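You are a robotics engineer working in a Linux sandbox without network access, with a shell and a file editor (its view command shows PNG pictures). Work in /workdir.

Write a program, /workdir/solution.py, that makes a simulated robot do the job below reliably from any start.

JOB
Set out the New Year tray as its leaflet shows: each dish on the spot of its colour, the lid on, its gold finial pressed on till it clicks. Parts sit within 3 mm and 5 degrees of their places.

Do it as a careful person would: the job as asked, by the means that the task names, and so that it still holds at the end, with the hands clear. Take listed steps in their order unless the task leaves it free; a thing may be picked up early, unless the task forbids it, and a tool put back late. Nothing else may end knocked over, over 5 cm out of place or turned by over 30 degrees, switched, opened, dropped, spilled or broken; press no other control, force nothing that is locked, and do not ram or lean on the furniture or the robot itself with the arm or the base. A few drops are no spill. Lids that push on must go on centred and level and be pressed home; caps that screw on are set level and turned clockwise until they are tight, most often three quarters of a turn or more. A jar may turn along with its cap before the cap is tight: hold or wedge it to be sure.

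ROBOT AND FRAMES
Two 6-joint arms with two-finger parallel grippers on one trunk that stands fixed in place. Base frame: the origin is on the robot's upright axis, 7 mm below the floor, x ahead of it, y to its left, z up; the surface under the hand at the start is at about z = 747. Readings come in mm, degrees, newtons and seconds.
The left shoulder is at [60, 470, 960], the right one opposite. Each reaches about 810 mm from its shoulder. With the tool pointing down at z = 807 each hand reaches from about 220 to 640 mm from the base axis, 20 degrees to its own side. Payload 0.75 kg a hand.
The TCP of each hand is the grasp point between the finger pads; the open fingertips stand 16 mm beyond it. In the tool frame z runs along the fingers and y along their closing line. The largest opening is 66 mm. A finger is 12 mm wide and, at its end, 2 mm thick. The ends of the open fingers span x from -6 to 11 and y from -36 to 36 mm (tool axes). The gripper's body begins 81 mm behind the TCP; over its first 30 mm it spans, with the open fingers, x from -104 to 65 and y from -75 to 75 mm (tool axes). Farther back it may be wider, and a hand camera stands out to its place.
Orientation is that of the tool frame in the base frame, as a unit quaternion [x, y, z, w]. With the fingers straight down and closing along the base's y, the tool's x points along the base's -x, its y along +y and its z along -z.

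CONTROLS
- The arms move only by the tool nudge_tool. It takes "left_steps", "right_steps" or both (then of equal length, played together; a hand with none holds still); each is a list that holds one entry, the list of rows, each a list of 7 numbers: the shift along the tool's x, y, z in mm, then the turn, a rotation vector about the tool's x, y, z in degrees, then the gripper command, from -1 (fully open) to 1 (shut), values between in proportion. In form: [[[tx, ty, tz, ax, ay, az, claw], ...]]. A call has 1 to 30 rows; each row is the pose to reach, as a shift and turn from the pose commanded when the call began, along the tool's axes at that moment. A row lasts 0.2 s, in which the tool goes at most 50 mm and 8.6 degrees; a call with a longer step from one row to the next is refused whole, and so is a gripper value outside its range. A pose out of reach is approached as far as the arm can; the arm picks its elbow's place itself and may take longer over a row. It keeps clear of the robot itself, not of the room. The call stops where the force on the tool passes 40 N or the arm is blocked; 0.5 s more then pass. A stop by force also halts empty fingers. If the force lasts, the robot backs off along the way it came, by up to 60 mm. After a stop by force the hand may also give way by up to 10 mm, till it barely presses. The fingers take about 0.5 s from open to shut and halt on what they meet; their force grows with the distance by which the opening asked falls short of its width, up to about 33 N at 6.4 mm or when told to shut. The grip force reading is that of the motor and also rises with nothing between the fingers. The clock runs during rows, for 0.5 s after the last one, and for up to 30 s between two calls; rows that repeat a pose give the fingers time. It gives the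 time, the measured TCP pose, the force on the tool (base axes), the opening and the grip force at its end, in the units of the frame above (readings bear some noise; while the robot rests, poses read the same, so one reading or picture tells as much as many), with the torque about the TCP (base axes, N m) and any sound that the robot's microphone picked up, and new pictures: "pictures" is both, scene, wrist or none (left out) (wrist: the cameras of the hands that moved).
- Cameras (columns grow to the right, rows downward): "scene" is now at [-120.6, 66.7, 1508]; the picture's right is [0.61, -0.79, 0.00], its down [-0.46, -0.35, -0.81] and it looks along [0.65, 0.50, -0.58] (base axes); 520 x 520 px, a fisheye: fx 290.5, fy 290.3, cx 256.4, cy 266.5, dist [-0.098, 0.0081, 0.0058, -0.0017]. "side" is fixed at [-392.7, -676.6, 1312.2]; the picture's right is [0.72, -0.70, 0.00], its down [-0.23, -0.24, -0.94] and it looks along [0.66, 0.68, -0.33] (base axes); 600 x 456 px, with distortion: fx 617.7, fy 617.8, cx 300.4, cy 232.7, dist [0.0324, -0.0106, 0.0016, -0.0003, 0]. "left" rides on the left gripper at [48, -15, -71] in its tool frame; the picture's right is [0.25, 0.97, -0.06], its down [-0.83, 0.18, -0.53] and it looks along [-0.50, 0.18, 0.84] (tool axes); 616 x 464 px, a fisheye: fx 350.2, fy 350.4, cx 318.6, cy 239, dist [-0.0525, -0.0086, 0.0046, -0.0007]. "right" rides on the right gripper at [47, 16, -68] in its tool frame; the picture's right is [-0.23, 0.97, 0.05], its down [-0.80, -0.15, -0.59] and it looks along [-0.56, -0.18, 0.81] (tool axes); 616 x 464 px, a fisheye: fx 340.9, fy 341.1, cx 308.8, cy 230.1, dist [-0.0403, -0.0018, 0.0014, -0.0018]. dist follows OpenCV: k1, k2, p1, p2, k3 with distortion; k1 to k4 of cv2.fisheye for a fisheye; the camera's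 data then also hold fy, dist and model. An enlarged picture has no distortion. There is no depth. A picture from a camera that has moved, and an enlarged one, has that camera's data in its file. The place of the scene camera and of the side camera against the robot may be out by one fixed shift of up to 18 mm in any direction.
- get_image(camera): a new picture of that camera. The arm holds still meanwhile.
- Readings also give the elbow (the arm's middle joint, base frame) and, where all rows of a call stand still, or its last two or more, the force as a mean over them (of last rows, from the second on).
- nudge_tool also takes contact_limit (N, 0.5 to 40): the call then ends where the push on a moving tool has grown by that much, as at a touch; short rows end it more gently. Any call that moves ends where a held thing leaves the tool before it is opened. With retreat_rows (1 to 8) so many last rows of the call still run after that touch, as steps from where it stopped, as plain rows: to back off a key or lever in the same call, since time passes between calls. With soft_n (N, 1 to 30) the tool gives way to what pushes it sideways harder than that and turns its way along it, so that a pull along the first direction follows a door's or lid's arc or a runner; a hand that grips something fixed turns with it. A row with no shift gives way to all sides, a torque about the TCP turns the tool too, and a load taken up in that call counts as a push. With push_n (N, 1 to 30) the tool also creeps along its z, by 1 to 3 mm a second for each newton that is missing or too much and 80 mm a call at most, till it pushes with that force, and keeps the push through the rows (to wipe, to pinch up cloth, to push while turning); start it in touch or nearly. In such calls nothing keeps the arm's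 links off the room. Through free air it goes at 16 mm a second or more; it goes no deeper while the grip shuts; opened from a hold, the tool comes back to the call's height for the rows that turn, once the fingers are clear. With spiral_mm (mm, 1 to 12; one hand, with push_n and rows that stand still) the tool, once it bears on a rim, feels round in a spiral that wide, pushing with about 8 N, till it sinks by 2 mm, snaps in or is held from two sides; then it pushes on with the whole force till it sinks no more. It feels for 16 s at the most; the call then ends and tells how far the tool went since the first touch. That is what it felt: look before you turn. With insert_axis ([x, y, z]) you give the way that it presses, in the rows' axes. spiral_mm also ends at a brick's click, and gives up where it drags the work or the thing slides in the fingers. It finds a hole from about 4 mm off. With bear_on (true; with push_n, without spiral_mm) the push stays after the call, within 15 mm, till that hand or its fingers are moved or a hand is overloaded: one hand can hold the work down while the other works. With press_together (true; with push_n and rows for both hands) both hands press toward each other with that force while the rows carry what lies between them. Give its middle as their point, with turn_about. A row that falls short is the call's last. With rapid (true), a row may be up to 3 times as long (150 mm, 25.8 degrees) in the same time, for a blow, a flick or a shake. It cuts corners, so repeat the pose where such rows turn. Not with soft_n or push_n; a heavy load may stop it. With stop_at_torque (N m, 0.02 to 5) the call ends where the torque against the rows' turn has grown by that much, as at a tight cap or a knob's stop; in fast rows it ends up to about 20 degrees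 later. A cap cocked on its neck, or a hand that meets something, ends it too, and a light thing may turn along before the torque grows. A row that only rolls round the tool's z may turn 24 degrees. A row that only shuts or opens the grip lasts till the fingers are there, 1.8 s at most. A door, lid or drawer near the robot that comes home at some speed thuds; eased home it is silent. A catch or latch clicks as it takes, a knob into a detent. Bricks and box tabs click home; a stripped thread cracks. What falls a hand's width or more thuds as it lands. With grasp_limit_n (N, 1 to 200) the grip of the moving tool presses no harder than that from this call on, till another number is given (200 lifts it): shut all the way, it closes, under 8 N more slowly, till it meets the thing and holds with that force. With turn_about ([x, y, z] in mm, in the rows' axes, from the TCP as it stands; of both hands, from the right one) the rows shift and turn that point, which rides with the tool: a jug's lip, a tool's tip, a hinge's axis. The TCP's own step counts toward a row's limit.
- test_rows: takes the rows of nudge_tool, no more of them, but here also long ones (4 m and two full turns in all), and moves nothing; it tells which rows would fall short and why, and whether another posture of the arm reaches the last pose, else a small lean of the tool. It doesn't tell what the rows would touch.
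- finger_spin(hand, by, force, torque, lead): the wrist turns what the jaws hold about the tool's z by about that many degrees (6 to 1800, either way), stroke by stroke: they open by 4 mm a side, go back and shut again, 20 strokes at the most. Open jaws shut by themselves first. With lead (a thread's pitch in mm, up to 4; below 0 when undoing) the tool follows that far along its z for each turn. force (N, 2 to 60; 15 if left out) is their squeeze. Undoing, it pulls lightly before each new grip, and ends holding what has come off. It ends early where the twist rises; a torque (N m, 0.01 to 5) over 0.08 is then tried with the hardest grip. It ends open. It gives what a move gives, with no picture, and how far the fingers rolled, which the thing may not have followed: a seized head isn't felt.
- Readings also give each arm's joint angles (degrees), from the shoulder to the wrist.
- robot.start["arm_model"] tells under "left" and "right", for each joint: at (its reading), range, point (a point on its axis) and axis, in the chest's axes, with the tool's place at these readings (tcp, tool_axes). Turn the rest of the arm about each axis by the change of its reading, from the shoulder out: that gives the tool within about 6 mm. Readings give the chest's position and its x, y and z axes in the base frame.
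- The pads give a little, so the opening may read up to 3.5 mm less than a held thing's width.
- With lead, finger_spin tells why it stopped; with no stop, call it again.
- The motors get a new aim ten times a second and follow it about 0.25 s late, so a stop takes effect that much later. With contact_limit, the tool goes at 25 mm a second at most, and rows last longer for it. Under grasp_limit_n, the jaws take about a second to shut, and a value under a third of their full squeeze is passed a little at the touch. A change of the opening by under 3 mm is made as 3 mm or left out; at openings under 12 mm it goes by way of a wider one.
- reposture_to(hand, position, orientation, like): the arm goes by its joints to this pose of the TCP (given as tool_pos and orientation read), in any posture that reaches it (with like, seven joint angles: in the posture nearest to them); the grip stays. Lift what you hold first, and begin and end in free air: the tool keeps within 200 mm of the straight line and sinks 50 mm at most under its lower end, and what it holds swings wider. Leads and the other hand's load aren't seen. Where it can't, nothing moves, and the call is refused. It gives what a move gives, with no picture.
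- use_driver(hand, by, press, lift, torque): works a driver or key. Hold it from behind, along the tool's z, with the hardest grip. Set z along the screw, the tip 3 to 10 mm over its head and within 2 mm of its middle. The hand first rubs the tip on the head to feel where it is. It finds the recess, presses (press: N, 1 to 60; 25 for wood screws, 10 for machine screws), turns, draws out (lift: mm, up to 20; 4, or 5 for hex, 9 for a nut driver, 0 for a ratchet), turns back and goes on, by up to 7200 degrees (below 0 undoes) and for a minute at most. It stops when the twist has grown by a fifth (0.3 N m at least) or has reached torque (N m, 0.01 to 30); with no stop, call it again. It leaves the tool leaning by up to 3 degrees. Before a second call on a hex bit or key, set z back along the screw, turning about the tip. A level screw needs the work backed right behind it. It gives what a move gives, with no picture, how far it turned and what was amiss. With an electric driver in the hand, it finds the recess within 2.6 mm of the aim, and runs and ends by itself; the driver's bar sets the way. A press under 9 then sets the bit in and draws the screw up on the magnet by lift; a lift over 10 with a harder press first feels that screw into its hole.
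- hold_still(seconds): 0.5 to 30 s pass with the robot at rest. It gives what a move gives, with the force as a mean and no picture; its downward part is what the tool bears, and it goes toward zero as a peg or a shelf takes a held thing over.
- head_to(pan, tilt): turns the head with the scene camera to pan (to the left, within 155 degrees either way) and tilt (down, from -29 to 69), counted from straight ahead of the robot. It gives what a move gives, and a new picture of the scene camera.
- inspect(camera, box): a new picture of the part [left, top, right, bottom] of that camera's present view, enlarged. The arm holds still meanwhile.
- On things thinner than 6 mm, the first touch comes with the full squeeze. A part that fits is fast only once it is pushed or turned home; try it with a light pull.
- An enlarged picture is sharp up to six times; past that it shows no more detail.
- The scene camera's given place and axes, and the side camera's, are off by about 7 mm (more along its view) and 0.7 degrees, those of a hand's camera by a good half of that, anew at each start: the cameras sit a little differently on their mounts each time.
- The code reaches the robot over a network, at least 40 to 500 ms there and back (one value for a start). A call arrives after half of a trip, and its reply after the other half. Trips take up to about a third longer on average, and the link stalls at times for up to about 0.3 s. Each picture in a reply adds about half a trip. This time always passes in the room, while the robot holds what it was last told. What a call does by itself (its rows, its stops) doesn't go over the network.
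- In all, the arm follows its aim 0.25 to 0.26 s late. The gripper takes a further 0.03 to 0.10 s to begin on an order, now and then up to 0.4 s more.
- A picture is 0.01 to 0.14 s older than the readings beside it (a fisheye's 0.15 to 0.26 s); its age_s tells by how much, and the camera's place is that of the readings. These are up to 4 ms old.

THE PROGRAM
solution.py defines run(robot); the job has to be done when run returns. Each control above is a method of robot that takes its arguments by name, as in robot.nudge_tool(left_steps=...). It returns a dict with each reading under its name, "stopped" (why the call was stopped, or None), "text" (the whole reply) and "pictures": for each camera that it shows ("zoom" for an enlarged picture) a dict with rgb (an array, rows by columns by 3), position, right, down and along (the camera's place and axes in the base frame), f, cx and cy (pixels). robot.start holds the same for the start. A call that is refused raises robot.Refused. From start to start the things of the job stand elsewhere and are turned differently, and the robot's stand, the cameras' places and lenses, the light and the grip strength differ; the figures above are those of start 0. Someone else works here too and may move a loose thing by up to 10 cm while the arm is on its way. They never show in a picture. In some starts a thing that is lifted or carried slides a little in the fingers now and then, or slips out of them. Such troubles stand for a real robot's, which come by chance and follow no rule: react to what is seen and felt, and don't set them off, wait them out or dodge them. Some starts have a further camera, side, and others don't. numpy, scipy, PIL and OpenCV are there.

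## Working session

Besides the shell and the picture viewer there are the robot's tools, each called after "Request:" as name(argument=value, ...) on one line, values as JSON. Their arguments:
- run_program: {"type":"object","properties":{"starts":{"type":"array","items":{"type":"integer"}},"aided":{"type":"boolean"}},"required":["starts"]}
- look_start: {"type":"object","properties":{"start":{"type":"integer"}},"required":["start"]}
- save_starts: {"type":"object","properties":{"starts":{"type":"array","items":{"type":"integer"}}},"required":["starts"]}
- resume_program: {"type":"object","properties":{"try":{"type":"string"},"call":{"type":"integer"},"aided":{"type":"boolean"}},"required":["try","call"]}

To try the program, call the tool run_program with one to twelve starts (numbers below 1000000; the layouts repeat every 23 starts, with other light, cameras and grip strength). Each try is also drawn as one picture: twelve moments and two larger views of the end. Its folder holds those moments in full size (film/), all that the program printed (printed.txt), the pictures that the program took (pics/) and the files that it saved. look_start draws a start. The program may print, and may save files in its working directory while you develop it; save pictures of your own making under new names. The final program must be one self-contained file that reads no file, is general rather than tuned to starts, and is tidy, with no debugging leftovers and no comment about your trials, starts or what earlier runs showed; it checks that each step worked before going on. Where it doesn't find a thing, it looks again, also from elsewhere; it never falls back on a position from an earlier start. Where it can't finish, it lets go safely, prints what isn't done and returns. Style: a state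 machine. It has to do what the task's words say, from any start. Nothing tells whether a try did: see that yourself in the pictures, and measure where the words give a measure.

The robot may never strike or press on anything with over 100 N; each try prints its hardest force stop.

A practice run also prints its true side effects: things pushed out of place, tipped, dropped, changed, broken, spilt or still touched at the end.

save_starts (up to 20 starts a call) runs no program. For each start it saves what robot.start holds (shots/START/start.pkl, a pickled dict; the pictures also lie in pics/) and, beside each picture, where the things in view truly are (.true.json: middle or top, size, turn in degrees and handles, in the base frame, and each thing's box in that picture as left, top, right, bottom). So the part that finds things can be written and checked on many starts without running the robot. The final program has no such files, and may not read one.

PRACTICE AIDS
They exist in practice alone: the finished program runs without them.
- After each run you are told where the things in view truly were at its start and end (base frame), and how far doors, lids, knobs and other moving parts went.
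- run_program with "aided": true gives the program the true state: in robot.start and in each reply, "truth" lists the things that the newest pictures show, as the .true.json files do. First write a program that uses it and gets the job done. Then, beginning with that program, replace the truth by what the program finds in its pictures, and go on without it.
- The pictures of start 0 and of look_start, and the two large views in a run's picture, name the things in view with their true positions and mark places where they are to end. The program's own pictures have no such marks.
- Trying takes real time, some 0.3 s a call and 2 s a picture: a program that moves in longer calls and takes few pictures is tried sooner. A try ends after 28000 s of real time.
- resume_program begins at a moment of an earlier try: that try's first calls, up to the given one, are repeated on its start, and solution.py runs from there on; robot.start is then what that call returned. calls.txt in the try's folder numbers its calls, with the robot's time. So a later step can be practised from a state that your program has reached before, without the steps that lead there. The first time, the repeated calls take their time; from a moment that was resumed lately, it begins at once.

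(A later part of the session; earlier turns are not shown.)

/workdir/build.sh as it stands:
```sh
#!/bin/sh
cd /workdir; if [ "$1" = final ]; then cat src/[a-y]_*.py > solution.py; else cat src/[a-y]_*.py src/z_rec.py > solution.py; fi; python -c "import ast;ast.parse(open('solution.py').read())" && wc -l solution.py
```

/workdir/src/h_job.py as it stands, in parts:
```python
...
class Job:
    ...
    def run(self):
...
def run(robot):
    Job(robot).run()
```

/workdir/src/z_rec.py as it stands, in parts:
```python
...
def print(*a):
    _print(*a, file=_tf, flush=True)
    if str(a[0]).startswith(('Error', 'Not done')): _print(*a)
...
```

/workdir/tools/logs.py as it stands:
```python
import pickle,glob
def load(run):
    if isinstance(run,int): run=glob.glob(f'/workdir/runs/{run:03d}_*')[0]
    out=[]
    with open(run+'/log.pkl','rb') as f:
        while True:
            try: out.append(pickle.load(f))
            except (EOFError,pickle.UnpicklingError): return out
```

```bash
cd /workdir && cat tools/dev.py tools/mkdrops.py tools/audit.py tools/ed.py; cat /tmp/u6.py; ls exp/drops runs
```

```text
"""dev: loads the sources into this namespace + drawing helpers"""
import sys,glob,time,pickle; sys.path[:0]=['/workdir/tools']
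from logs import load; from mont import mont; from truth import things
for _f in sorted(glob.glob('/workdir/src/[a-y]_*.py')): exec(compile(open(_f).read(),_f,'exec'))
np.set_printoptions(precision=2,suppress=True,linewidth=200)
KIND={'candy cup':('cup',''),'green pea dish':('dish','yellow'),'peanut roll dish':('dish','green'),'roast peanut dish':('dish','white'),'sesame ball dish':('dish','blue'),'window lid':('lid',''),'lid finial':('finial',''),'new year tray':('tray','')}
def true_scale(s): return [t for t in things(s) if t['name']=='new year tray'][0]['size'][0]/216
def true_parts(T,S):
    return [Part(KIND[t['name']][0],upright(np.array(t['centre'])-UP*S*SHAPES[KIND[t['name']][0]].height/2,t['yaw']),S,KIND[t['name']][1]) for t in T if t['name'] in KIND]
def draw(v,groups=(),others=(),k=1,edges=False):
    im=np.clip(v.rgb[...,::-1],0,255).astype(np.uint8);im[v.open==0]=im[v.open==0]//2+np.uint8([60,0,60])
    im=cv2.resize(im,None,fx=k,fy=k,interpolation=cv2.INTER_CUBIC)
    if edges:
        P=v.edges[0].T[np.unique(v.edges[1])]
        for u in (P+.5)*k: cv2.circle(im,(int(u[0]),int(u[1])),0,(255,255,0),-1)
    for g in groups:
        o=v.outline(g,[p for p in others if p not in g])
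        if not len(o): continue
        c,s=v.credits((inv(v.camera)@g[0].frame)[None],o,1.)
        for u,cc,ss in zip((v.pixels(moved(g[0].frame,o[:,:3]))+.5)*k,c[0],s[0]):
            if ss: cv2.circle(im,(int(u[0]),int(u[1])),1,(0,255,0) if cc>.5 else (255,0,255),-1)
    return im
def tagged(L,tag): return [(L[i][1],list(L[i+1][2]['pictures'].values())[0]) for i in range(len(L)) if L[i][0]=='mark' and L[i][1]['tag']==tag]
def true_view(run):
    s=int(run.split('start')[1]);L=load(run);P=[p for _,p in tagged(L,'tile')];v=joined(P,camera_of(P[0]));tray=find_tray(v)
    TS=true_scale(s);TP=true_parts(things(s),TS);tr=[p for p in TP if p.kind=='tray'][0]
    rel=inv(tray.frame)@v.camera;rel[:3,3]*=TS/tray.scale;k=round((yaw_of(tray.frame)-yaw_of(tr.frame))/45);tray=replace(tray,frame=tr.frame@upright([0,0,0],45*k),scale=TS);v.camera=tray.frame@rel
    return s,L,v,tray,TP,k
def fits(run):
    """yield (mark, view, parts, others) for every hand-camera fit in a run"""
    L=load(run) if isinstance(run,str) else run;pic=None;state=None
    for n,k,r in L:
        if n=='get_image': pic=r
        if n!='mark': continue
        if k['tag']=='state': state=k
        if k['tag']=='look': look=k;cache={}
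        if k['tag']=='fit':
            def view(k=k,look=look,pic=pic,cache=cache):
                if not cache:
                    v=cache['v']=hand_view(pic['pictures'][look['side']],look['mount'])
                    for p in finger_pieces(look['gap']): v.blank(p)
                cache['v'].camera=k['camera'];return cache['v']
            yield dict(k,state=state['name'],look=look,truth=pic.get('truth'),fit=Fit(*k['fit'])),view,[Part(*p) for p in k['parts']],[Part(*p) for p in k['others']]
def show(run,calls,out='/tmp/a.png',w=690,cols=2,edges=False):
    ims={}
    for k,view,parts,others in fits(run):
        if k['n'] in calls:
            v=view();shift(parts,k['fit'].frame);im=draw(v,[parts],others,edges=edges)
            if k['n'] in ims: base=draw(v,edges=edges);m=(im!=base).any(2);ims[k['n']][m]=im[m]
            else: ims[k['n']]=im;cv2.putText(im,'%d %s'%(k['n'],k['state']),(5,20),0,.7,(0,255,255),2)
    mont(list(ims.values()),out,cols,w)
def world(run,n):
    """table and arms as they were at the last choose at or before call n"""
    L=load(glob.glob('/workdir/runs/'+run)[0]);w=[k for a,k,r in L if a=='mark' and k['tag']=='world' and k['n']<=n][-1]
    t=Table.__new__(Table);P=lambda p:p and Part(*p);t.tray,t.board,t.leaflet=P(w['tray']),P(w['board']),P(w['leaflet']);t.parts=[P(p) for p in w['parts']];t.spots,t.order,t.level,t.scale=w['spots'],w['order'],w['level'],t.tray.scale
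    class R: start=L[0][2]
    H=[Arm(R,s) for s in('left','right')]
    for h,d in zip(H,w['hands']): vars(h.deviation).update(d)
    return t,H
def overviews(run):
    """(call number, view, truth) of each six-tile overview"""
    L=load(glob.glob('/workdir/runs/'+run)[0]);n=0;P=[];T={}
    for a,k,r in L[1:]:
        if a=='mark': continue
        n+=1
        if a=='head_to': cam=camera_of(r['pictures']['scene'])
        if a=='inspect':
            P.append(r['pictures']['zoom']);T.update({(t['name'],round(t['centre'][0]),round(t['centre'][1])):t for t in r.get('truth') or []})
            if len(P)==6: yield n,joined(P,cam),list(T.values());P=[];T={}
        else: P=[];T={}
def aligned(v,t):
    g=t.tray_group();f=v.fit(g,spread(15,15,1,2),t.besides(*g),2000);v.camera=t.tray.frame@inv(f.frame)@v.camera;return f.match
def drop(f):
    D=pickle.load(open(f,'rb'));w=D['world'];t=Table.__new__(Table);P=lambda p:p and Part(*p)
    t.tray,t.board,t.leaflet=P(w['tray']),P(w['board']),P(w['leaflet']);t.parts=[P(p) for p in w['parts']];t.spots,t.order,t.level,t.scale=w['spots'],w['order'],w['level'],t.tray.scale
    key=tuple((D['part'].split()[::-1]+[''])[:2]);tr=[x for x in D['truth'] if x['name']=='new year tray'][0];D['off']=t.tray.outer([0,0,11])-tr['centre']
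    C=[x for x in D['truth'] if KIND.get(x['name'])==key];D['true']=min(C,key=lambda x:norm(x['centre'][:2]-D['at'][:2]),default=None)
    rest=[x for x in C if x is not D['true']]
    lost=max(t.having(*key),key=lambda p:min([norm(p.frame[:2,3]-x['centre'][:2]) for x in rest],default=0));t.parts.remove(lost)
    return D,t,joined(D['pictures'],D['camera']),lost
"""mkdrops.py NNN...: the first overview after each slip or drop -> /workdir/exp/drops/*.pkl"""
exec(open('/workdir/tools/dev.py').read())
import re,os;os.makedirs('/workdir/exp/drops',exist_ok=True)
for d in sorted(sum((glob.glob('/workdir/runs/'+a+'*') for a in sys.argv[1:]),[])):
    N=[]
    for l in open(d+'/trace.txt'):
        m=re.match(r' +[#\[](\d+) ',l);n=int(m[1]) if m else n
        if l.startswith('Setback') and ('INJECTED' in l or 'held thing left' in l): N.append(n)
    if not N: continue
    L=load(d);n=0;P=[];T={};due=None
    for a,k,r in L[1:]:
        if a=='mark':
            if k['tag']=='world': w=k
            if k['tag']=='follow' and not due: side=k['side']
            if k['tag']=='state' and k['name']=='recover' and N and k['n']>=N[0]: due=dict(n=N.pop(0),part=k['part'],world=w,at=np.array(last[side+'_tool_pos']))
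            if k['tag']=='overview' and due:
                pickle.dump(dict(due,pictures=P[-6:],camera=k['camera'],truth=list(T.values()),start={x:y for x,y in L[0][2].items() if x!='pictures'}),open('/workdir/exp/drops/%s_%d.pkl'%(d[14:].replace('_start','_'),due['n']),'wb'));due=None
            continue
        n+=1
        if a=='nudge_tool': last=r
        if a=='inspect': P.append(r['pictures']['zoom']);T.update({(t['name'],round(t['centre'][0]),round(t['centre'][1])):t for t in r.get('truth') or []})
        else: P=[];T={}
"""audit.py NNN: from aided logs: end errors, bystander moves, held tilt, max force, setbacks"""
import sys,glob,re,numpy as np;sys.path[:0]=['/workdir/tools']
from logs import load
N={'candy cup':'cup','green pea dish':'yellow dish','peanut roll dish':'green dish','roast peanut dish':'white dish','sesame ball dish':'blue dish','window lid':'lid','lid finial':'finial','new year tray':'tray'}
K={'green dish':0,'white dish':45,'blue dish':90,'yellow dish':135}
for d in sorted(glob.glob('/workdir/runs/'+sys.argv[1]+'*')):
    n=0;W={};st='';part='';ev=[];F=(0,0,'');tilts=[];prev=('','')
    for a,k,r in load(d):
        if a=='mark':
            if k['tag']=='state': st,part=k['name'],k['part']
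            continue
        n+=a!='start'
        if not isinstance(r,dict): continue
        for s in('left','right'):
            if s+'_force' in r: F=max(F,(round(np.linalg.norm(r[s+'_force'])),n,st+' '+part))
        if not(r.get('truth') and r.get('pictures')): continue
        for name in N.values():
            now=[t for t in r['truth'] if N.get(t['name'])==name];old=W.setdefault(name,[]);free=list(range(len(old)))
            dist=lambda t,i:np.linalg.norm(np.subtract(t['centre'],old[i]['centre']))
            for t in sorted(now,key=lambda t:min([dist(t,i) for i in free],default=0)):
                if not free or (len(old)<(2 if 'dish' in name else 1) and min(dist(t,i) for i in free)>30): old.append(t);continue
                i=min(free,key=lambda i:dist(t,i));free.remove(i);m=dist(t,i)
                intray=name!='tray' and W.get('tray') and np.linalg.norm(np.subtract(t['centre'],W['tray'][0]['centre'])[:2])<125
                if m>2.5 and name not in(part,prev[1]) and not intray: ev.append('#%d %s moved %.0f in %s %s'%(n,name,m,st,part))
                if name==part and m>0 and t['tilt']>6 and st in('lower','carry','lift','release'): tilts.append('#%d %s %s %d°'%(n,st,name[:3],t['tilt']))
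                old[i]=t
        prev=st,part
    T=W['tray'][0];S=T['size'][0]/216;c=np.array(T['centre']);base=c[2]-11*S;E=[]
    for name,ts in W.items():
        for t in ts:
            dy=0
            if name in K:
                dy=(t['yaw']-T['yaw']-K[name]+90)%180-90;a=np.radians(t['yaw']-dy);g=[c[0]+66.35*S*np.cos(a),c[1]+66.35*S*np.sin(a),base+25*S]
            else: g=[c[0],c[1],base+S*dict(cup=25,lid=36.5,finial=66.8,tray=11)[name]]
            E.append((round(np.linalg.norm(np.subtract(t['centre'],g)),1),name,abs(dy),t['tilt']))
    tr=open(d+'/trace.txt').read()
    print('==',d[14:],'DONE' if '\nDone' in tr else 'NOT DONE','worst %s %s, yaw %d, tilt %d;'%(*max(E)[:2],max(e[2] for e in E),max(e[3] for e in E)),'F',F,'moves',tr.count('MOVE'))
    if ev: print('   by:','; '.join(ev[:6]))
    if tilts: print('   tilts:','; '.join(tilts[:6]))
    n=0;o=[]
    for l in tr.split('\n'):
        m=re.match(r' +[#\[](\d+) ',l);n=m[1] if m else n
        if 'MOVE' in l: p=l.split()[1]
        if l.startswith(('Setback','Cannot','Error','While')): o.append('#%s %s'%(n,re.sub(r'the \w+ arm stopped.*held thing left.*','SLIP '+p,l).replace('Setback in ','').replace('the ','').replace('carry: INJECTED drop of','DROP')[:70]))
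    if o: print('   '+'; '.join(o[:int((sys.argv+[9])[2])]))
def sub(f,a,b):
    s=open('/workdir/src/'+f).read();assert s.count(a)==1,(f,a,s.count(a));open('/workdir/src/'+f,'w').write(s.replace(a,b))
def between(f,a,b,new):
    s=open('/workdir/src/'+f).read();i=s.index(a);j=s.index(b,i);open('/workdir/src/'+f,'w').write(s[:i]+new+s[j:])
exec(open('/workdir/tools/dev.py').read())
I=[]
for f in sorted(glob.glob('/workdir/exp/drops/'+sys.argv[1]+'*')):
    D,t,v,lost=drop(f)
    if not D['true']: print(f,'gone');continue
    c=D['true']['centre']+D['off'];u=v.pixels(c)
    im=cv2.resize(cv2.getRectSubPix(np.clip(v.rgb[...,::-1],0,255).astype(np.uint8),(190,160),tuple(map(float,u))),(228,192))
    cv2.putText(im,'%s %s t%d'%(f[19:-4],D['part'][:3],D['true']['tilt']),(2,12),0,.45,(255,0,0),1);I.append(im);print(f[19:-4],D['part'],(c[:2]-D['at'][:2]).round(),end=' | ')
mont(I,'/tmp/a.png',6,228)
exp/drops:
022_9_510.pkl
022_9_563.pkl
022_9_86.pkl
023_13_149.pkl
023_18_293.pkl
025_21_201.pkl
025_21_32.pkl
025_21_634.pkl
025_21_78.pkl
025_35_32.pkl
025_35_77.pkl
025_37_221.pkl
025_37_32.pkl
025_37_341.pkl
025_37_79.pkl
025_3_101.pkl
025_3_171.pkl
025_3_244.pkl
025_3_34.pkl
025_3_414.pkl

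runs:
003_start0
004_start0
005_start0
006_start12
006_start16
006_start19
006_start2
006_start6
007_start19
008_start19
009_start0
010_start0
011_start0
012_start100
012_start102
012_start104
012_start107
012_start109
012_start110
012_start113
012_start118
022_start1
022_start8
022_start9
023_start11
023_start12
023_start13
023_start14
023_start15
023_start16
023_start18
023_start20
024_start15
025_start21
025_start3
025_start35
025_start37
```

```bash
cd /workdir && ./build.sh && df -h /workdir | tail -1 && du -sh runs && export OMP_NUM_THREADS=1 OPENBLAS_NUM_THREADS=1 && python /tmp/u6.py 0
```

```text
1972 solution.py
/dev/vda        252G  7.5G   74G  10% /
5.2G	runs
022_9_510 yellow dish [  5. -26.] | 022_9_563 lid [ 7. -0.] | 022_9_86 green dish [ 2. 13.] | 023_13_149 green dish [ 6. 15.] | 023_18_293 blue dish [30. -7.] | 025_21_201 white dish [ 27. -20.] | 025_21_32 cup [ -5. -60.] | 025_21_634 blue dish [-14. -28.] | 025_21_78 green dish [-7. -4.] | 025_35_32 cup [-17. -17.] | 025_35_77 green dish [-14. -23.] | 025_37_221 white dish [-11. -71.] | 025_37_32 cup [ 15. -18.] | 025_37_341 blue dish [-38.  -7.] | 025_37_79 green dish [-57. -12.] | 025_3_101 green dish [37.  3.] | 025_3_171 white dish [-36. -27.] | 025_3_244 blue dish [  6. -20.] | 025_3_34 cup [-27.  -8.] | 025_3_414 yellow dish [-36.  15.] | 
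```

View /tmp/a.png

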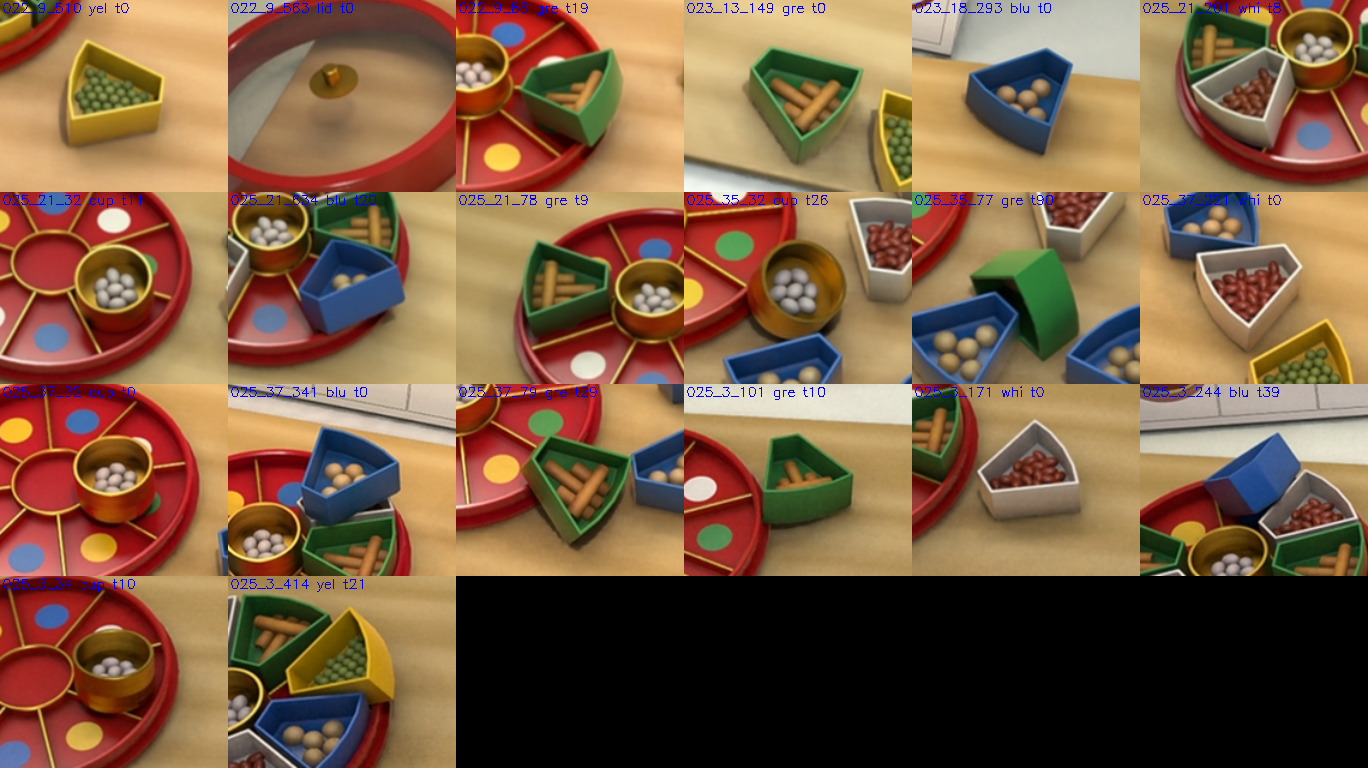

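Request:
run_program(starts=[15,17,10,19,22,0,5,2,4,6,7,21], aided=true)

```text
start 15: the program ran to its end; ended at 655 s after 434 calls; force stops 0; side effects: none; picture: runs/026_start15/film.png
truly, at the start (base frame, mm): new year tray middle [475.0, 324.0, 766.0], turned -83.0 degrees; candy cup middle [462.0, -16.0, 772.0], turned -160.0 degrees; peanut roll dish middle [555.0, 147.0, 772.0], turned 73.0 degrees; roast peanut dish middle [306.0, 267.0, 772.0], turned 98.0 degrees; sesame ball dish middle [590.0, 42.0, 772.0], turned -78.0 degrees; green pea dish middle [333.0, -62.0, 772.0], turned 162.0 degrees; peanut roll dish middle [371.0, 40.0, 772.0], turned 145.0 degrees; roast peanut dish middle [446.0, 120.0, 772.0], turned -48.0 degrees; sesame ball dish middle [626.0, -60.0, 772.0], turned -143.0 degrees; green pea dish middle [315.0, 137.0, 772.0], turned 20.0 degrees; window lid middle [460.0, 641.0, 783.0], turned -116.0 degrees; lid finial middle [343.0, 360.0, 769.0], turned 77.0 degrees; new year tray board middle [467.0, 296.0, 748.0], turned -90.0 degrees
truly, at the end (base frame, mm): new year tray middle [474.0, 325.0, 766.0], turned -83.0 degrees; candy cup middle [474.0, 325.0, 781.0], turned 154.0 degrees; peanut roll dish middle [483.0, 258.0, 780.0], turned -83.0 degrees; roast peanut dish middle [421.0, 366.0, 780.0], turned 142.0 degrees; sesame ball dish middle [409.0, 316.0, 780.0], turned -173.0 degrees; green pea dish middle [432.0, 272.0, 780.0], turned -128.0 degrees; peanut roll dish middle [467.0, 392.0, 780.0], turned 97.0 degrees; roast peanut dish middle [527.0, 282.0, 780.0], turned -39.0 degrees; sesame ball dish middle [541.0, 332.0, 780.0], turned 7.0 degrees; green pea dish middle [516.0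, 377.0, 780.0], turned 52.0 degrees; window lid middle [474.0, 324.0, 792.0], turned -158.0 degrees; lid finial middle [474.0, 324.0, 822.0], turned 77.0 degrees

start 17: the program ran to its end; ended at 869 s after 501 calls; force stops 0; side effects: none; picture: runs/026_start17/film.png
truly, at the start (base frame, mm): new year tray middle [497.0, 234.0, 770.0], turned -93.0 degrees; candy cup middle [463.0, -6.0, 776.0], turned 64.0 degrees; peanut roll dish middle [587.0, -100.0, 776.0], turned 134.0 degrees; roast peanut dish middle [372.0, 59.0, 776.0], turned 72.0 degrees; sesame ball dish middle [341.0, -27.0, 776.0], turned 8.0 degrees; green pea dish middle [589.0, 86.0, 776.0], turned 158.0 degrees; peanut roll dish middle [331.0, -157.0, 774.0], turned -100.0 degrees; roast peanut dish middle [458.0, 87.0, 776.0], turned -41.0 degrees; sesame ball dish middle [562.0, -2.0, 776.0], turned -6.0 degrees; green pea dish middle [461.0, -107.0, 776.0], turned -103.0 degrees; window lid middle [470.0, 530.0, 788.0], turned 44.0 degrees; lid finial middle [314.0, 216.0, 774.0], turned 141.0 degrees; new year tray board middle [473.0, 233.0, 753.0], turned -89.0 degrees
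truly, at the end (base frame, mm): new year tray middle [497.0, 234.0, 770.0], turned -94.0 degrees; candy cup middle [497.0, 235.0, 785.0], turned 118.0 degrees; peanut roll dish middle [502.0, 300.0, 784.0], turned 87.0 degrees; roast peanut dish middle [453.0, 283.0, 784.0], turned 132.0 degrees; sesame ball dish middle [564.0, 230.0, 784.0], turned -4.0 degrees; green pea dish middle [547.0, 278.0, 784.0], turned 42.0 degrees; peanut roll dish middle [494.0, 167.0, 784.0], turned -94.0 degrees; roast peanut dish middle [541.0, 184.0, 784.0], turned -49.0 degrees; sesame ball dish middle [431.0, 238.0, 784.0], turned 177.0 degrees; green pea dish middle [448.0, 189.0, 784.0], turned -139.0 degrees; window lid middle [498.0, 235.0, 796.0], turned 13.0 degrees; lid finial middle [498.0, 235.0, 826.0], turned 157.0 degrees

start 10: the program ran to its end; ended at 1288 s after 627 calls; force stops 0; side effects: none; picture: runs/026_start10/film.png
truly, at the start (base frame, mm): new year tray middle [562.0, 196.0, 767.0], turned -83.0 degrees; candy cup middle [571.0, -67.0, 773.0], turned 151.0 degrees; peanut roll dish middle [375.0, 157.0, 773.0], turned -161.0 degrees; roast peanut dish middle [508.0, -149.0, 773.0], turned 109.0 degrees; sesame ball dish middle [409.0, 20.0, 773.0], turned 115.0 degrees; green pea dish middle [413.0, -93.0, 773.0], turned -68.0 degrees; peanut roll dish middle [377.0, -167.0, 773.0], turned -47.0 degrees; roast peanut dish middle [677.0, -199.0, 773.0], turned -114.0 degrees; sesame ball dish middle [621.0, 13.0, 773.0], turned -24.0 degrees; green pea dish middle [526.0, 12.0, 773.0], turned 173.0 degrees; window lid middle [580.0, 450.0, 785.0], turned 25.0 degrees; lid finial middle [427.0, 409.0, 771.0], turned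 -163.0 degrees; new year tray board middle [531.0, 175.0, 750.0], turned -92.0 degrees
truly, at the end (base frame, mm): new year tray middle [562.0, 196.0, 767.0], turned -83.0 degrees; candy cup middle [561.0, 196.0, 782.0], turned 171.0 degrees; peanut roll dish middle [553.0, 263.0, 782.0], turned 97.0 degrees; roast peanut dish middle [509.0, 238.0, 782.0], turned 142.0 degrees; sesame ball dish middle [494.0, 189.0, 782.0], turned -173.0 degrees; green pea dish middle [521.0, 143.0, 782.0], turned -128.0 degrees; peanut roll dish middle [570.0, 130.0, 782.0], turned -83.0 degrees; roast peanut dish middle [616.0, 155.0, 782.0], turned -38.0 degrees; sesame ball dish middle [628.0, 205.0, 782.0], turned 7.0 degrees; green pea dish middle [603.0, 251.0, 782.0], turned 53.0 degrees; window lid middle [562.0, 197.0, 793.0], turned 2.0 degrees; lid finial middle [562.0, 197.0, 825.0], turned -101.0 degrees

start 19: the program did not end by itself; ended at 39 s after 23 calls; force stops 0; side effects: none; picture: runs/026_start19/film.png
truly, at the start (base frame, mm): new year tray middle [570.0, 164.0, 768.0], turned -98.0 degrees; candy cup middle [535.0, -112.0, 774.0], turned 50.0 degrees; peanut roll dish middle [633.0, -21.0, 774.0], turned -40.0 degrees; roast peanut dish middle [412.0, -26.0, 774.0], turned 180.0 degrees; sesame ball dish middle [602.0, -223.0, 774.0], turned -10.0 degrees; green pea dish middle [563.0, 5.0, 774.0], turned -119.0 degrees; peanut roll dish middle [507.0, -192.0, 774.0], turned 55.0 degrees; roast peanut dish middle [611.0, -123.0, 774.0], turned -81.0 degrees; sesame ball dish middle [404.0, -187.0, 774.0], turned -6.0 degrees; green pea dish middle [429.0, -108.0, 774.0], turned 127.0 degrees; window lid middle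 [574.0, 395.0, 785.0], turned -16.0 degrees; lid finial middle [419.0, 273.0, 771.0], turned -175.0 degrees; new year tray board middle [547.0, 132.0, 751.0], turned -95.0 degrees
truly, at the end (base frame, mm): new year tray middle [570.0, 164.0, 768.0], turned -98.0 degrees; candy cup middle [535.0, -112.0, 774.0], turned 50.0 degrees; peanut roll dish middle [633.0, -21.0, 774.0], turned -40.0 degrees; roast peanut dish middle [412.0, -26.0, 774.0], turned 180.0 degrees; sesame ball dish middle [602.0, -223.0, 774.0], turned -10.0 degrees; green pea dish middle [563.0, 5.0, 774.0], turned -119.0 degrees; peanut roll dish middle [507.0, -192.0, 774.0], turned 55.0 degrees; roast peanut dish middle [611.0, -123.0, 774.0], turned -81.0 degrees; sesame ball dish middle [404.0, -187.0, 774.0], turned -6.0 degrees; green pea dish middle [429.0, -108.0, 774.0], turned 127.0 degrees; window lid middle [574.0, 395.0, 785.0], turned -16.0 degrees; lid finial middle [419.0, 273.0, 771.0], turned -175.0 degrees

start 22: the program ran to its end; ended at 797 s after 472 calls; force stops 0; side effects: none; picture: runs/026_start22/film.png
truly, at the start (base frame, mm): new year tray middle [484.0, 245.0, 762.0], turned -86.0 degrees; candy cup middle [495.0, -24.0, 767.0], turned -146.0 degrees; peanut roll dish middle [480.0, 68.0, 767.0], turned 3.0 degrees; roast peanut dish middle [586.0, -118.0, 767.0], turned -172.0 degrees; sesame ball dish middle [363.0, -138.0, 767.0], turned -65.0 degrees; green pea dish middle [342.0, 84.0, 767.0], turned 180.0 degrees; peanut roll dish middle [485.0, -109.0, 767.0], turned -100.0 degrees; roast peanut dish middle [587.0, -27.0, 767.0], turned -95.0 degrees; sesame ball dish middle [310.0, 238.0, 767.0], turned 67.0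 degrees; green pea dish middle [351.0, -6.0, 767.0], turned 150.0 degrees; window lid middle [479.0, 492.0, 778.0], turned -86.0 degrees; lid finial middle [311.0, 451.0, 765.0], turned -174.0 degrees; new year tray board middle [466.0, 226.0, 745.0], turned -86.0 degrees
truly, at the end (base frame, mm): new year tray middle [485.0, 245.0, 762.0], turned -86.0 degrees; candy cup middle [484.0, 245.0, 776.0], turned 151.0 degrees; peanut roll dish middle [481.0, 308.0, 775.0], turned 94.0 degrees; roast peanut dish middle [437.0, 287.0, 775.0], turned 138.0 degrees; sesame ball dish middle [549.0, 249.0, 775.0], turned 4.0 degrees; green pea dish middle [442.0, 197.0, 775.0], turned -131.0 degrees; peanut roll dish middle [488.0, 182.0, 775.0], turned -86.0 degrees; roast peanut dish middle [533.0, 203.0, 775.0], turned -42.0 degrees; sesame ball dish middle [421.0, 241.0, 775.0], turned -176.0 degrees; green pea dish middle [526.0, 293.0, 775.0], turned 49.0 degrees; window lid middle [484.0, 245.0, 786.0], turned -122.0 degrees; lid finial middle [484.0, 245.0, 815.0], turned 162.0 degrees

start 0: the program ran to its end; ended at 761 s after 425 calls; force stops 0; side effects: none; picture: runs/026_start0/film.png
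truly, at the start (base frame, mm): new year tray middle [467.0, 334.0, 771.0], turned -75.0 degrees; candy cup middle [489.0, 45.0, 777.0], turned -113.0 degrees; peanut roll dish middle [563.0, 41.0, 777.0], turned 85.0 degrees; roast peanut dish middle [383.0, -66.0, 777.0], turned 148.0 degrees; sesame ball dish middle [634.0, -42.0, 777.0], turned 157.0 degrees; green pea dish middle [487.0, -76.0, 777.0], turned -132.0 degrees; peanut roll dish middle [570.0, 170.0, 777.0], turned -151.0 degrees; roast peanut dish middle [369.0, 130.0, 777.0], turned 4.0 degrees; sesame ball dish middle [472.0, 141.0, 777.0], turned -40.0 degrees; green pea dish middle [386.0, 27.0, 777.0], turned -107.0 degrees; window lid middle [409.0, 628.0, 789.0], turned 156.0 degrees; lid finial middle [299.0, 355.0, 774.0], turned 112.0 degrees; new year tray board middle [451.0, 288.0, 753.0], turned -84.0 degrees; new year tray leaflet middle [741.0, 406.0, 880.0], turned -81.0 degrees
truly, at the end (base frame, mm): new year tray middle [467.0, 334.0, 771.0], turned -75.0 degrees; candy cup middle [467.0, 333.0, 785.0], turned -146.0 degrees; peanut roll dish middle [449.0, 401.0, 785.0], turned 106.0 degrees; roast peanut dish middle [409.0, 368.0, 785.0], turned 150.0 degrees; sesame ball dish middle [401.0, 316.0, 785.0], turned -165.0 degrees; green pea dish middle [433.0, 274.0, 785.0], turned -120.0 degrees; peanut roll dish middle [486.0, 267.0, 785.0], turned -75.0 degrees; roast peanut dish middle [526.0, 299.0, 785.0], turned -30.0 degrees; sesame ball dish middle [533.0, 352.0, 785.0], turned 15.0 degrees; green pea dish middle [502.0, 394.0, 785.0], turned 60.0 degrees; window lid middle [468.0, 334.0, 797.0], turned 106.0 degrees; lid finial middle [468.0, 334.0, 829.0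], turned 132.0 degrees

start 5: the program ran to its end; ended at 702 s after 434 calls; force stops 0; side effects: none; picture: runs/026_start5/film.png
truly, at the start (base frame, mm): new year tray middle [477.0, 299.0, 765.0], turned -10.0 degrees; candy cup middle [450.0, 29.0, 771.0], turned -54.0 degrees; peanut roll dish middle [353.0, 159.0, 771.0], turned 43.0 degrees; roast peanut dish middle [549.0, 55.0, 771.0], turned 92.0 degrees; sesame ball dish middle [361.0, 30.0, 771.0], turned 38.0 degrees; green pea dish middle [323.0, -76.0, 771.0], turned -150.0 degrees; peanut roll dish middle [483.0, -73.0, 771.0], turned -13.0 degrees; roast peanut dish middle [596.0, -63.0, 771.0], turned -18.0 degrees; sesame ball dish middle [565.0, 155.0, 771.0], turned 71.0 degrees; green pea dish middle [444.0, 119.0, 771.0], turned -19.0 degrees; window lid middle [527.0, 529.0, 782.0], turned -96.0 degrees; lid finial middle [345.0, 538.0, 768.0], turned -37.0 degrees; new year tray board middle [469.0, 291.0, 748.0], turned -94.0 degrees
truly, at the end (base frame, mm): new year tray middle [477.0, 299.0, 765.0], turned -10.0 degrees; candy cup middle [476.0, 299.0, 780.0], turned -47.0 degrees; peanut roll dish middle [540.0, 288.0, 779.0], turned -10.0 degrees; roast peanut dish middle [531.0, 335.0, 779.0], turned 35.0 degrees; sesame ball dish middle [488.0, 363.0, 779.0], turned 80.0 degrees; green pea dish middle [440.0, 353.0, 779.0], turned 125.0 degrees; peanut roll dish middle [412.0, 309.0, 779.0], turned 170.0 degrees; roast peanut dish middle [423.0, 261.0, 779.0], turned -145.0 degrees; sesame ball dish middle [465.0, 235.0, 779.0], turned -100.0 degrees; green pea dish middle [514.0, 245.0, 779.0], turned -55.0 degrees; window lid middle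 [476.0, 298.0, 790.0], turned -130.0 degrees; lid finial middle [476.0, 298.0, 820.0], turned -66.0 degrees

start 2: the program ran to its end; ended at 1016 s after 518 calls; force stops 0; side effects: none; picture: runs/026_start2/film.png
truly, at the start (base frame, mm): new year tray middle [481.0, 162.0, 766.0], turned -106.0 degrees; candy cup middle [421.0, -116.0, 772.0], turned 129.0 degrees; peanut roll dish middle [293.0, 14.0, 772.0], turned 86.0 degrees; roast peanut dish middle [343.0, -196.0, 772.0], turned -148.0 degrees; sesame ball dish middle [436.0, -228.0, 772.0], turned 8.0 degrees; green pea dish middle [549.0, -122.0, 772.0], turned 175.0 degrees; peanut roll dish middle [530.0, -3.0, 772.0], turned 106.0 degrees; roast peanut dish middle [441.0, -25.0, 772.0], turned -1.0 degrees; sesame ball dish middle [595.0, -202.0, 772.0], turned 152.0 degrees; green pea dish middle [334.0, -115.0, 772.0], turned -48.0 degrees; window lid middle [428.0, 458.0, 784.0], turned 63.0 degrees; lid finial middle [285.0, 317.0, 769.0], turned -124.0 degrees; new year tray board middle [449.0, 150.0, 748.0], turned -92.0 degrees; new year tray leaflet middle [750.0, 169.0, 875.0], turned -97.0 degrees
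truly, at the end (base frame, mm): new year tray middle [481.0, 162.0, 766.0], turned -106.0 degrees; candy cup middle [480.0, 162.0, 781.0], turned 169.0 degrees; peanut roll dish middle [501.0, 227.0, 780.0], turned 74.0 degrees; roast peanut dish middle [513.0, 103.0, 780.0], turned -61.0 degrees; sesame ball dish middle [416.0, 180.0, 780.0], turned 164.0 degrees; green pea dish middle [422.0, 128.0, 780.0], turned -151.0 degrees; peanut roll dish middle [463.0, 97.0, 780.0], turned -106.0 degrees; roast peanut dish middle [449.0, 221.0, 780.0], turned 119.0 degrees; sesame ball dish middle [547.0, 143.0, 780.0], turned -16.0 degrees; green pea dish middle [541.0, 194.0, 780.0], turned 29.0 degrees; window lid middle [482.0, 162.0, 792.0], turned 23.0 degrees; lid finial middle [482.0, 162.0, 823.0], turned -176.0 degrees

start 4: the program ran to its end; ended at 798 s after 504 calls; force stops 0; side effects: none; picture: runs/026_start4/film.png
truly, at the start (base frame, mm): new year tray middle [510.0, 216.0, 765.0], turned -82.0 degrees; candy cup middle [485.0, -68.0, 771.0], turned -168.0 degrees; peanut roll dish middle [571.0, 29.0, 771.0], turned -155.0 degrees; roast peanut dish middle [427.0, -164.0, 771.0], turned 125.0 degrees; sesame ball dish middle [332.0, -131.0, 771.0], turned 165.0 degrees; green pea dish middle [589.0, -68.0, 771.0], turned -105.0 degrees; peanut roll dish middle [382.0, 37.0, 771.0], turned 29.0 degrees; roast peanut dish middle [601.0, -167.0, 771.0], turned -34.0 degrees; sesame ball dish middle [373.0, -57.0, 771.0], turned -44.0 degrees; green pea dish middle [465.0, 62.0, 771.0], turned -58.0 degrees; window lid middle [509.0, 485.0, 783.0], turned 169.0 degrees; lid finial middle [354.0, 346.0, 769.0], turned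 179.0 degrees; new year tray board middle [479.0, 204.0, 748.0], turned -90.0 degrees
truly, at the end (base frame, mm): new year tray middle [508.0, 218.0, 765.0], turned -83.0 degrees; candy cup middle [508.0, 219.0, 780.0], turned -140.0 degrees; peanut roll dish middle [515.0, 152.0, 779.0], turned -84.0 degrees; roast peanut dish middle [455.0, 260.0, 779.0], turned 142.0 degrees; sesame ball dish middle [441.0, 211.0, 779.0], turned -173.0 degrees; green pea dish middle [551.0, 271.0, 779.0], turned 52.0 degrees; peanut roll dish middle [500.0, 285.0, 779.0], turned 97.0 degrees; roast peanut dish middle [561.0, 177.0, 779.0], turned -38.0 degrees; sesame ball dish middle [575.0, 227.0, 779.0], turned 7.0 degrees; green pea dish middle [467.0, 165.0, 779.0], turned -128.0 degrees; window lid middle [509.0, 219.0, 791.0], turned 139.0 degrees; lid finial middle [509.0, 219.0, 822.0], turned 151.0 degrees

start 6: the program ran to its end; ended at 992 s after 569 calls; force stops 0; side effects: none; picture: runs/026_start6/film.png
truly, at the start (base frame, mm): new year tray middle [548.0, 189.0, 759.0], turned -96.0 degrees; candy cup middle [534.0, -36.0, 765.0], turned -137.0 degrees; peanut roll dish middle [404.0, 44.0, 765.0], turned 149.0 degrees; roast peanut dish middle [590.0, -105.0, 765.0], turned 23.0 degrees; sesame ball dish middle [606.0, 14.0, 765.0], turned 172.0 degrees; green pea dish middle [362.0, 122.0, 765.0], turned -46.0 degrees; peanut roll dish middle [654.0, -180.0, 765.0], turned -142.0 degrees; roast peanut dish middle [506.0, -175.0, 765.0], turned -68.0 degrees; sesame ball dish middle [382.0, -77.0, 765.0], turned 29.0 degrees; green pea dish middle [359.0, -163.0, 765.0], turned 56.0 degrees; window lid middle [571.0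, 440.0, 777.0], turned -83.0 degrees; lid finial middle [410.0, 440.0, 763.0], turned 174.0 degrees; new year tray board middle [530.0, 166.0, 742.0], turned -97.0 degrees
truly, at the end (base frame, mm): new year tray middle [551.0, 186.0, 759.0], turned -95.0 degrees; candy cup middle [550.0, 187.0, 774.0], turned -67.0 degrees; peanut roll dish middle [556.0, 254.0, 773.0], turned 84.0 degrees; roast peanut dish middle [594.0, 135.0, 773.0], turned -50.0 degrees; sesame ball dish middle [617.0, 181.0, 773.0], turned -5.0 degrees; green pea dish middle [500.0, 142.0, 773.0], turned -140.0 degrees; peanut roll dish middle [546.0, 119.0, 773.0], turned -95.0 degrees; roast peanut dish middle [508.0, 238.0, 773.0], turned 130.0 degrees; sesame ball dish middle [485.0, 192.0, 773.0], turned 175.0 degrees; green pea dish middle [603.0, 230.0, 773.0], turned 39.0 degrees; window lid middle [551.0, 186.0, 785.0], turned -120.0 degrees; lid finial middle [551.0, 186.0, 816.0], turned 56.0 degrees

start 7: the program ran to its end; ended at 837 s after 487 calls; force stops 0; side effects: none; picture: runs/026_start7/film.png
truly, at the start (base frame, mm): new year tray middle [486.0, 277.0, 771.0], turned -82.0 degrees; candy cup middle [440.0, -21.0, 777.0], turned -36.0 degrees; peanut roll dish middle [435.0, 83.0, 777.0], turned 85.0 degrees; roast peanut dish middle [331.0, -2.0, 777.0], turned -49.0 degrees; sesame ball dish middle [574.0, 94.0, 777.0], turned -54.0 degrees; green pea dish middle [465.0, -97.0, 777.0], turned 77.0 degrees; peanut roll dish middle [547.0, -120.0, 777.0], turned 12.0 degrees; roast peanut dish middle [345.0, -106.0, 777.0], turned 96.0 degrees; sesame ball dish middle [550.0, -32.0, 777.0], turned 125.0 degrees; green pea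 dish middle [299.0, 78.0, 777.0], turned 1.0 degrees; window lid middle [499.0, 516.0, 789.0], turned -111.0 degrees; lid finial middle [340.0, 342.0, 775.0], turned 175.0 degrees; new year tray board middle [463.0, 235.0, 754.0], turned -92.0 degrees; new year tray leaflet middle [762.0, 264.0, 880.0], turned -88.0 degrees
truly, at the end (base frame, mm): new year tray middle [488.0, 275.0, 771.0], turned -82.0 degrees; candy cup middle [488.0, 275.0, 786.0], turned 34.0 degrees; peanut roll dish middle [480.0, 344.0, 786.0], turned 98.0 degrees; roast peanut dish middle [543.0, 233.0, 786.0], turned -38.0 degrees; sesame ball dish middle [555.0, 284.0, 786.0], turned 7.0 degrees; green pea dish middle [447.0, 220.0, 786.0], turned -127.0 degrees; peanut roll dish middle [496.0, 208.0, 786.0], turned -82.0 degrees; roast peanut dish middle [434.0, 317.0, 786.0], turned 143.0 degrees; sesame ball dish middle [420.0, 265.0, 786.0], turned -172.0 degrees; green pea dish middle [530.0, 330.0, 786.0], turned 52.0 degrees; window lid middle [489.0, 275.0, 798.0], turned -143.0 degrees; lid finial middle [489.0, 275.0, 829.0], turned 162.0 degrees

start 21: the program ran to its end; ended at 889 s after 509 calls; force stops 0; side effects: none; picture: runs/026_start21/film.png
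truly, at the start (base frame, mm): new year tray middle [466.0, 171.0, 761.0], turned -79.0 degrees; candy cup middle [441.0, -69.0, 767.0], turned 173.0 degrees; peanut roll dish middle [513.0, -69.0, 767.0], turned 63.0 degrees; roast peanut dish middle [291.0, -139.0, 767.0], turned -116.0 degrees; sesame ball dish middle [431.0, -162.0, 767.0], turned 108.0 degrees; green pea dish middle [312.0, -64.0, 767.0], turned -82.0 degrees; peanut roll dish middle [532.0, 18.0, 767.0], turned 179.0 degrees; roast peanut dish middle [443.0, 15.0, 767.0], turned -122.0 degrees; sesame ball dish middle [317.0, 23.0, 767.0], turned -93.0 degrees; green pea dish middle [563.0, -164.0, 767.0], turned 170.0 degrees; window lid middle [467.0, 518.0, 778.0], turned 93.0 degrees; lid finial middle [606.0, 408.0, 765.0], turned 109.0 degrees; new year tray board middle [455.0, 179.0, 745.0], turned -96.0 degrees
truly, at the end (base frame, mm): new year tray middle [467.0, 169.0, 761.0], turned -80.0 degrees; candy cup middle [467.0, 169.0, 774.0], turned 119.0 degrees; peanut roll dish middle [477.0, 110.0, 774.0], turned -80.0 degrees; roast peanut dish middle [517.0, 134.0, 775.0], turned -35.0 degrees; sesame ball dish middle [406.0, 158.0, 774.0], turned -170.0 degrees; green pea dish middle [503.0, 219.0, 775.0], turned 55.0 degrees; peanut roll dish middle [456.0, 230.0, 774.0], turned 100.0 degrees; roast peanut dish middle [417.0, 205.0, 776.0], turned 145.0 degrees; sesame ball dish middle [528.0, 179.0, 774.0], turned 9.0 degrees; green pea dish middle [432.0, 119.0, 776.0], turned -125.0 degrees; window lid middle [466.0, 169.0, 785.0], turned 46.0 degrees; lid finial middle [466.0, 169.0, 813.0], turned 76.0 degrees
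```

```bash
cd /workdir && export OMP_NUM_THREADS=1 OPENBLAS_NUM_THREADS=1; ls -la runs/026_start19; cat runs/026_start19/printed.txt | tail -20; tail -20 runs/026_start19/trace.txt; tail -8 runs/026_start19/calls.txt | cut -c1-250; python tools/audit.py 026 2>&1 | cut -c1-700
```

```text
total 14076
drwxr-xr-x  4 agent agent     4096 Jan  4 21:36 .
drwxr-xr-x 51 agent agent     4096 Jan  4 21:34 ..
-rw-r--r--  1 agent agent      445 Jan  1  1970 calls.txt
drwxr-xr-x  2 agent agent     4096 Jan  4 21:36 film
-rw-r--r--  1 agent agent   914171 Jan  1  1970 film.png
-rw-r--r--  1 agent agent 13367877 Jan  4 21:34 log.pkl
drwxr-xr-x  2 agent agent     4096 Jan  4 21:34 pics
-rw-r--r--  1 agent agent        0 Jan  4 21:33 printed.txt
-rw-r--r--  1 agent agent    99483 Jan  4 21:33 solution.py
-rw-r--r--  1 agent agent       13 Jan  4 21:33 trace.txt
  #0 prepare
16 23.9 s nudge_tool
17 24.1 s get_image
18 27.7 s nudge_tool
19 27.9 s get_image
20 33.5 s nudge_tool
21 33.6 s get_image
22 39.0 s nudge_tool
23 39.2 s inspect
== 026_start0 DONE worst 2.3 white dish, yaw 1, tilt 0; F (21, 419, 'press finial') moves 13
== 026_start10 DONE worst 2.2 blue dish, yaw 1, tilt 0; F (15, 621, 'press finial') moves 20
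   by: #114 yellow dish moved 4 in survey green dish; #114 blue dish moved 33 in survey green dish
   #110 carry: SLIP green; #196 carry: SLIP white; #250 grasp: white dish has been moved; #260 approach: white dish has been moved; #270 approach: white dish has been moved
== 026_start15 DONE worst 2.5 blue dish, yaw 1, tilt 2; F (24, 428, 'press finial') moves 13
   #87 grasp: green dish has been moved
== 026_start17 DONE worst 1.9 yellow dish, yaw 1, tilt 2; F (19, 495, 'press finial') moves 15
   tilts: #71 lift gre 20°
== 026_start19 NOT DONE worst 427.9 green dish, yaw 90, tilt 0; F (5, 18, 'prepare None') moves 0
== 026_start2 DONE worst 1.4 green dish, yaw 0, tilt 1; F (21, 512, 'press finial') moves 17
== 026_start21 DONE worst 2.1 yellow dish, yaw 1, tilt 3; F (18, 502, 'press finial') moves 14
   by: #382 tray moved 3 in release yellow dish
   tilts: #261 lower blu 16°; #263 lower blu 7°
== 026_start22 DONE worst 1.9 green dish, yaw 1, tilt 3; F (20, 466, 'press finial') moves 14
== 026_start4 DONE worst 1.7 green dish, yaw 1, tilt 1; F (19, 498, 'press finial') moves 15
   by: #371 tray moved 3 in release yellow dish
== 026_start5 DONE worst 1.8 green dish, yaw 0, tilt 2; F (21, 427, 'press finial') moves 14
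   #119 carry: SLIP green; #225 approach: white dish has been moved
== 026_start6 DONE worst 1.9 blue dish, yaw 1, tilt 1; F (18, 563, 'press finial') moves 17
   #54 approach: green dish has been moved; #71 carry: SLIP green; #401 lower: SLIP blue
== 026_start7 DONE worst 2.2 green dish, yaw 1, tilt 0; F (24, 481, 'press finial') moves 14
```

```bash
cd /workdir && export OMP_NUM_THREADS=1 OPENBLAS_NUM_THREADS=1 && cat tools/logs.py && cat > tools/replay.py <<'E'
"""replay.py run [ncalls]: feed the logged replies to the present sources; time and memory between calls"""
exec(open('/workdir/tools/dev.py').read())
import resource,tracemalloc
f=open(glob.glob('/workdir/runs/'+sys.argv[1])[0]+'/log.pkl','rb');N=int((sys.argv+[1e9])[2])
def nxt():
    while True:
        a=pickle.load(f)
        if a[0]!='mark': return a
class R:
    class Refused(Exception): pass
    start=nxt()[2];n=0;t=time.process_time()
    def __getattr__(s,name):
        def call(**kw):
            R.n+=1;dt=time.process_time()-R.t;pk=tracemalloc.get_traced_memory()[1]/1e6;tracemalloc.reset_peak()
            if dt>1.5 or pk>200: print(R.n,name,'%.1fs'%dt,'peak %.0f MB'%pk,'rss %.0f'%(resource.getrusage(0).ru_maxrss/1e3),flush=True)
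            if R.n>N: sys.exit()
            a=nxt();assert a[0]==name,(R.n,a[0],name);R.t=time.process_time();return a[2]
        return call
tracemalloc.start()
run(R())
E
timeout 500 python tools/replay.py 026_start19 2>&1 | tail -12; free -m; cat /sys/fs/cgroup/memory.max /sys/fs/cgroup/memory.events 2>/dev/null; dmesg 2>/dev/null | tail -5
```

```text
import pickle,glob
def load(run):
    if isinstance(run,int): run=glob.glob(f'/workdir/runs/{run:03d}_*')[0]
    out=[]
    with open(run+'/log.pkl','rb') as f:
        while True:
            try: out.append(pickle.load(f))
            except (EOFError,pickle.UnpicklingError): return out
    ~~~~~~~~~~~^^^^^^^^^^^^^^^^^^^^^^^^^^^^^^^^^^^^^^^^^^^^^^^^^^^^^^^^^^^^^^^^
  File "/workdir/src/d_arm.py", line 231, in follow
    self.play(commands[1:] + commands[-1:])
    ~~~~~~~~~^^^^^^^^^^^^^^^^^^^^^^^^^^^^^^
  File "/workdir/src/d_arm.py", line 191, in play
    self.note(self.robot.nudge_tool(**{self.side + "_steps": [rows]}, **options))
              ~~~~~~~~~~~~~~~~~~~~~^^^^^^^^^^^^^^^^^^^^^^^^^^^^^^^^^^^^^^^^^^^^^
  File "/workdir/tools/replay.py", line 17, in call
    a=nxt();assert a[0]==name,(R.n,a[0],name);R.t=time.process_time();return a[2]
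  File "/workdir/tools/replay.py", line 7, in nxt
    a=pickle.load(f)
EOFError: Ran out of input
               total        used        free      shared  buff/cache   available
Mem:            3984         404        2481          13        1336        3580
Swap:              0           0           0
```

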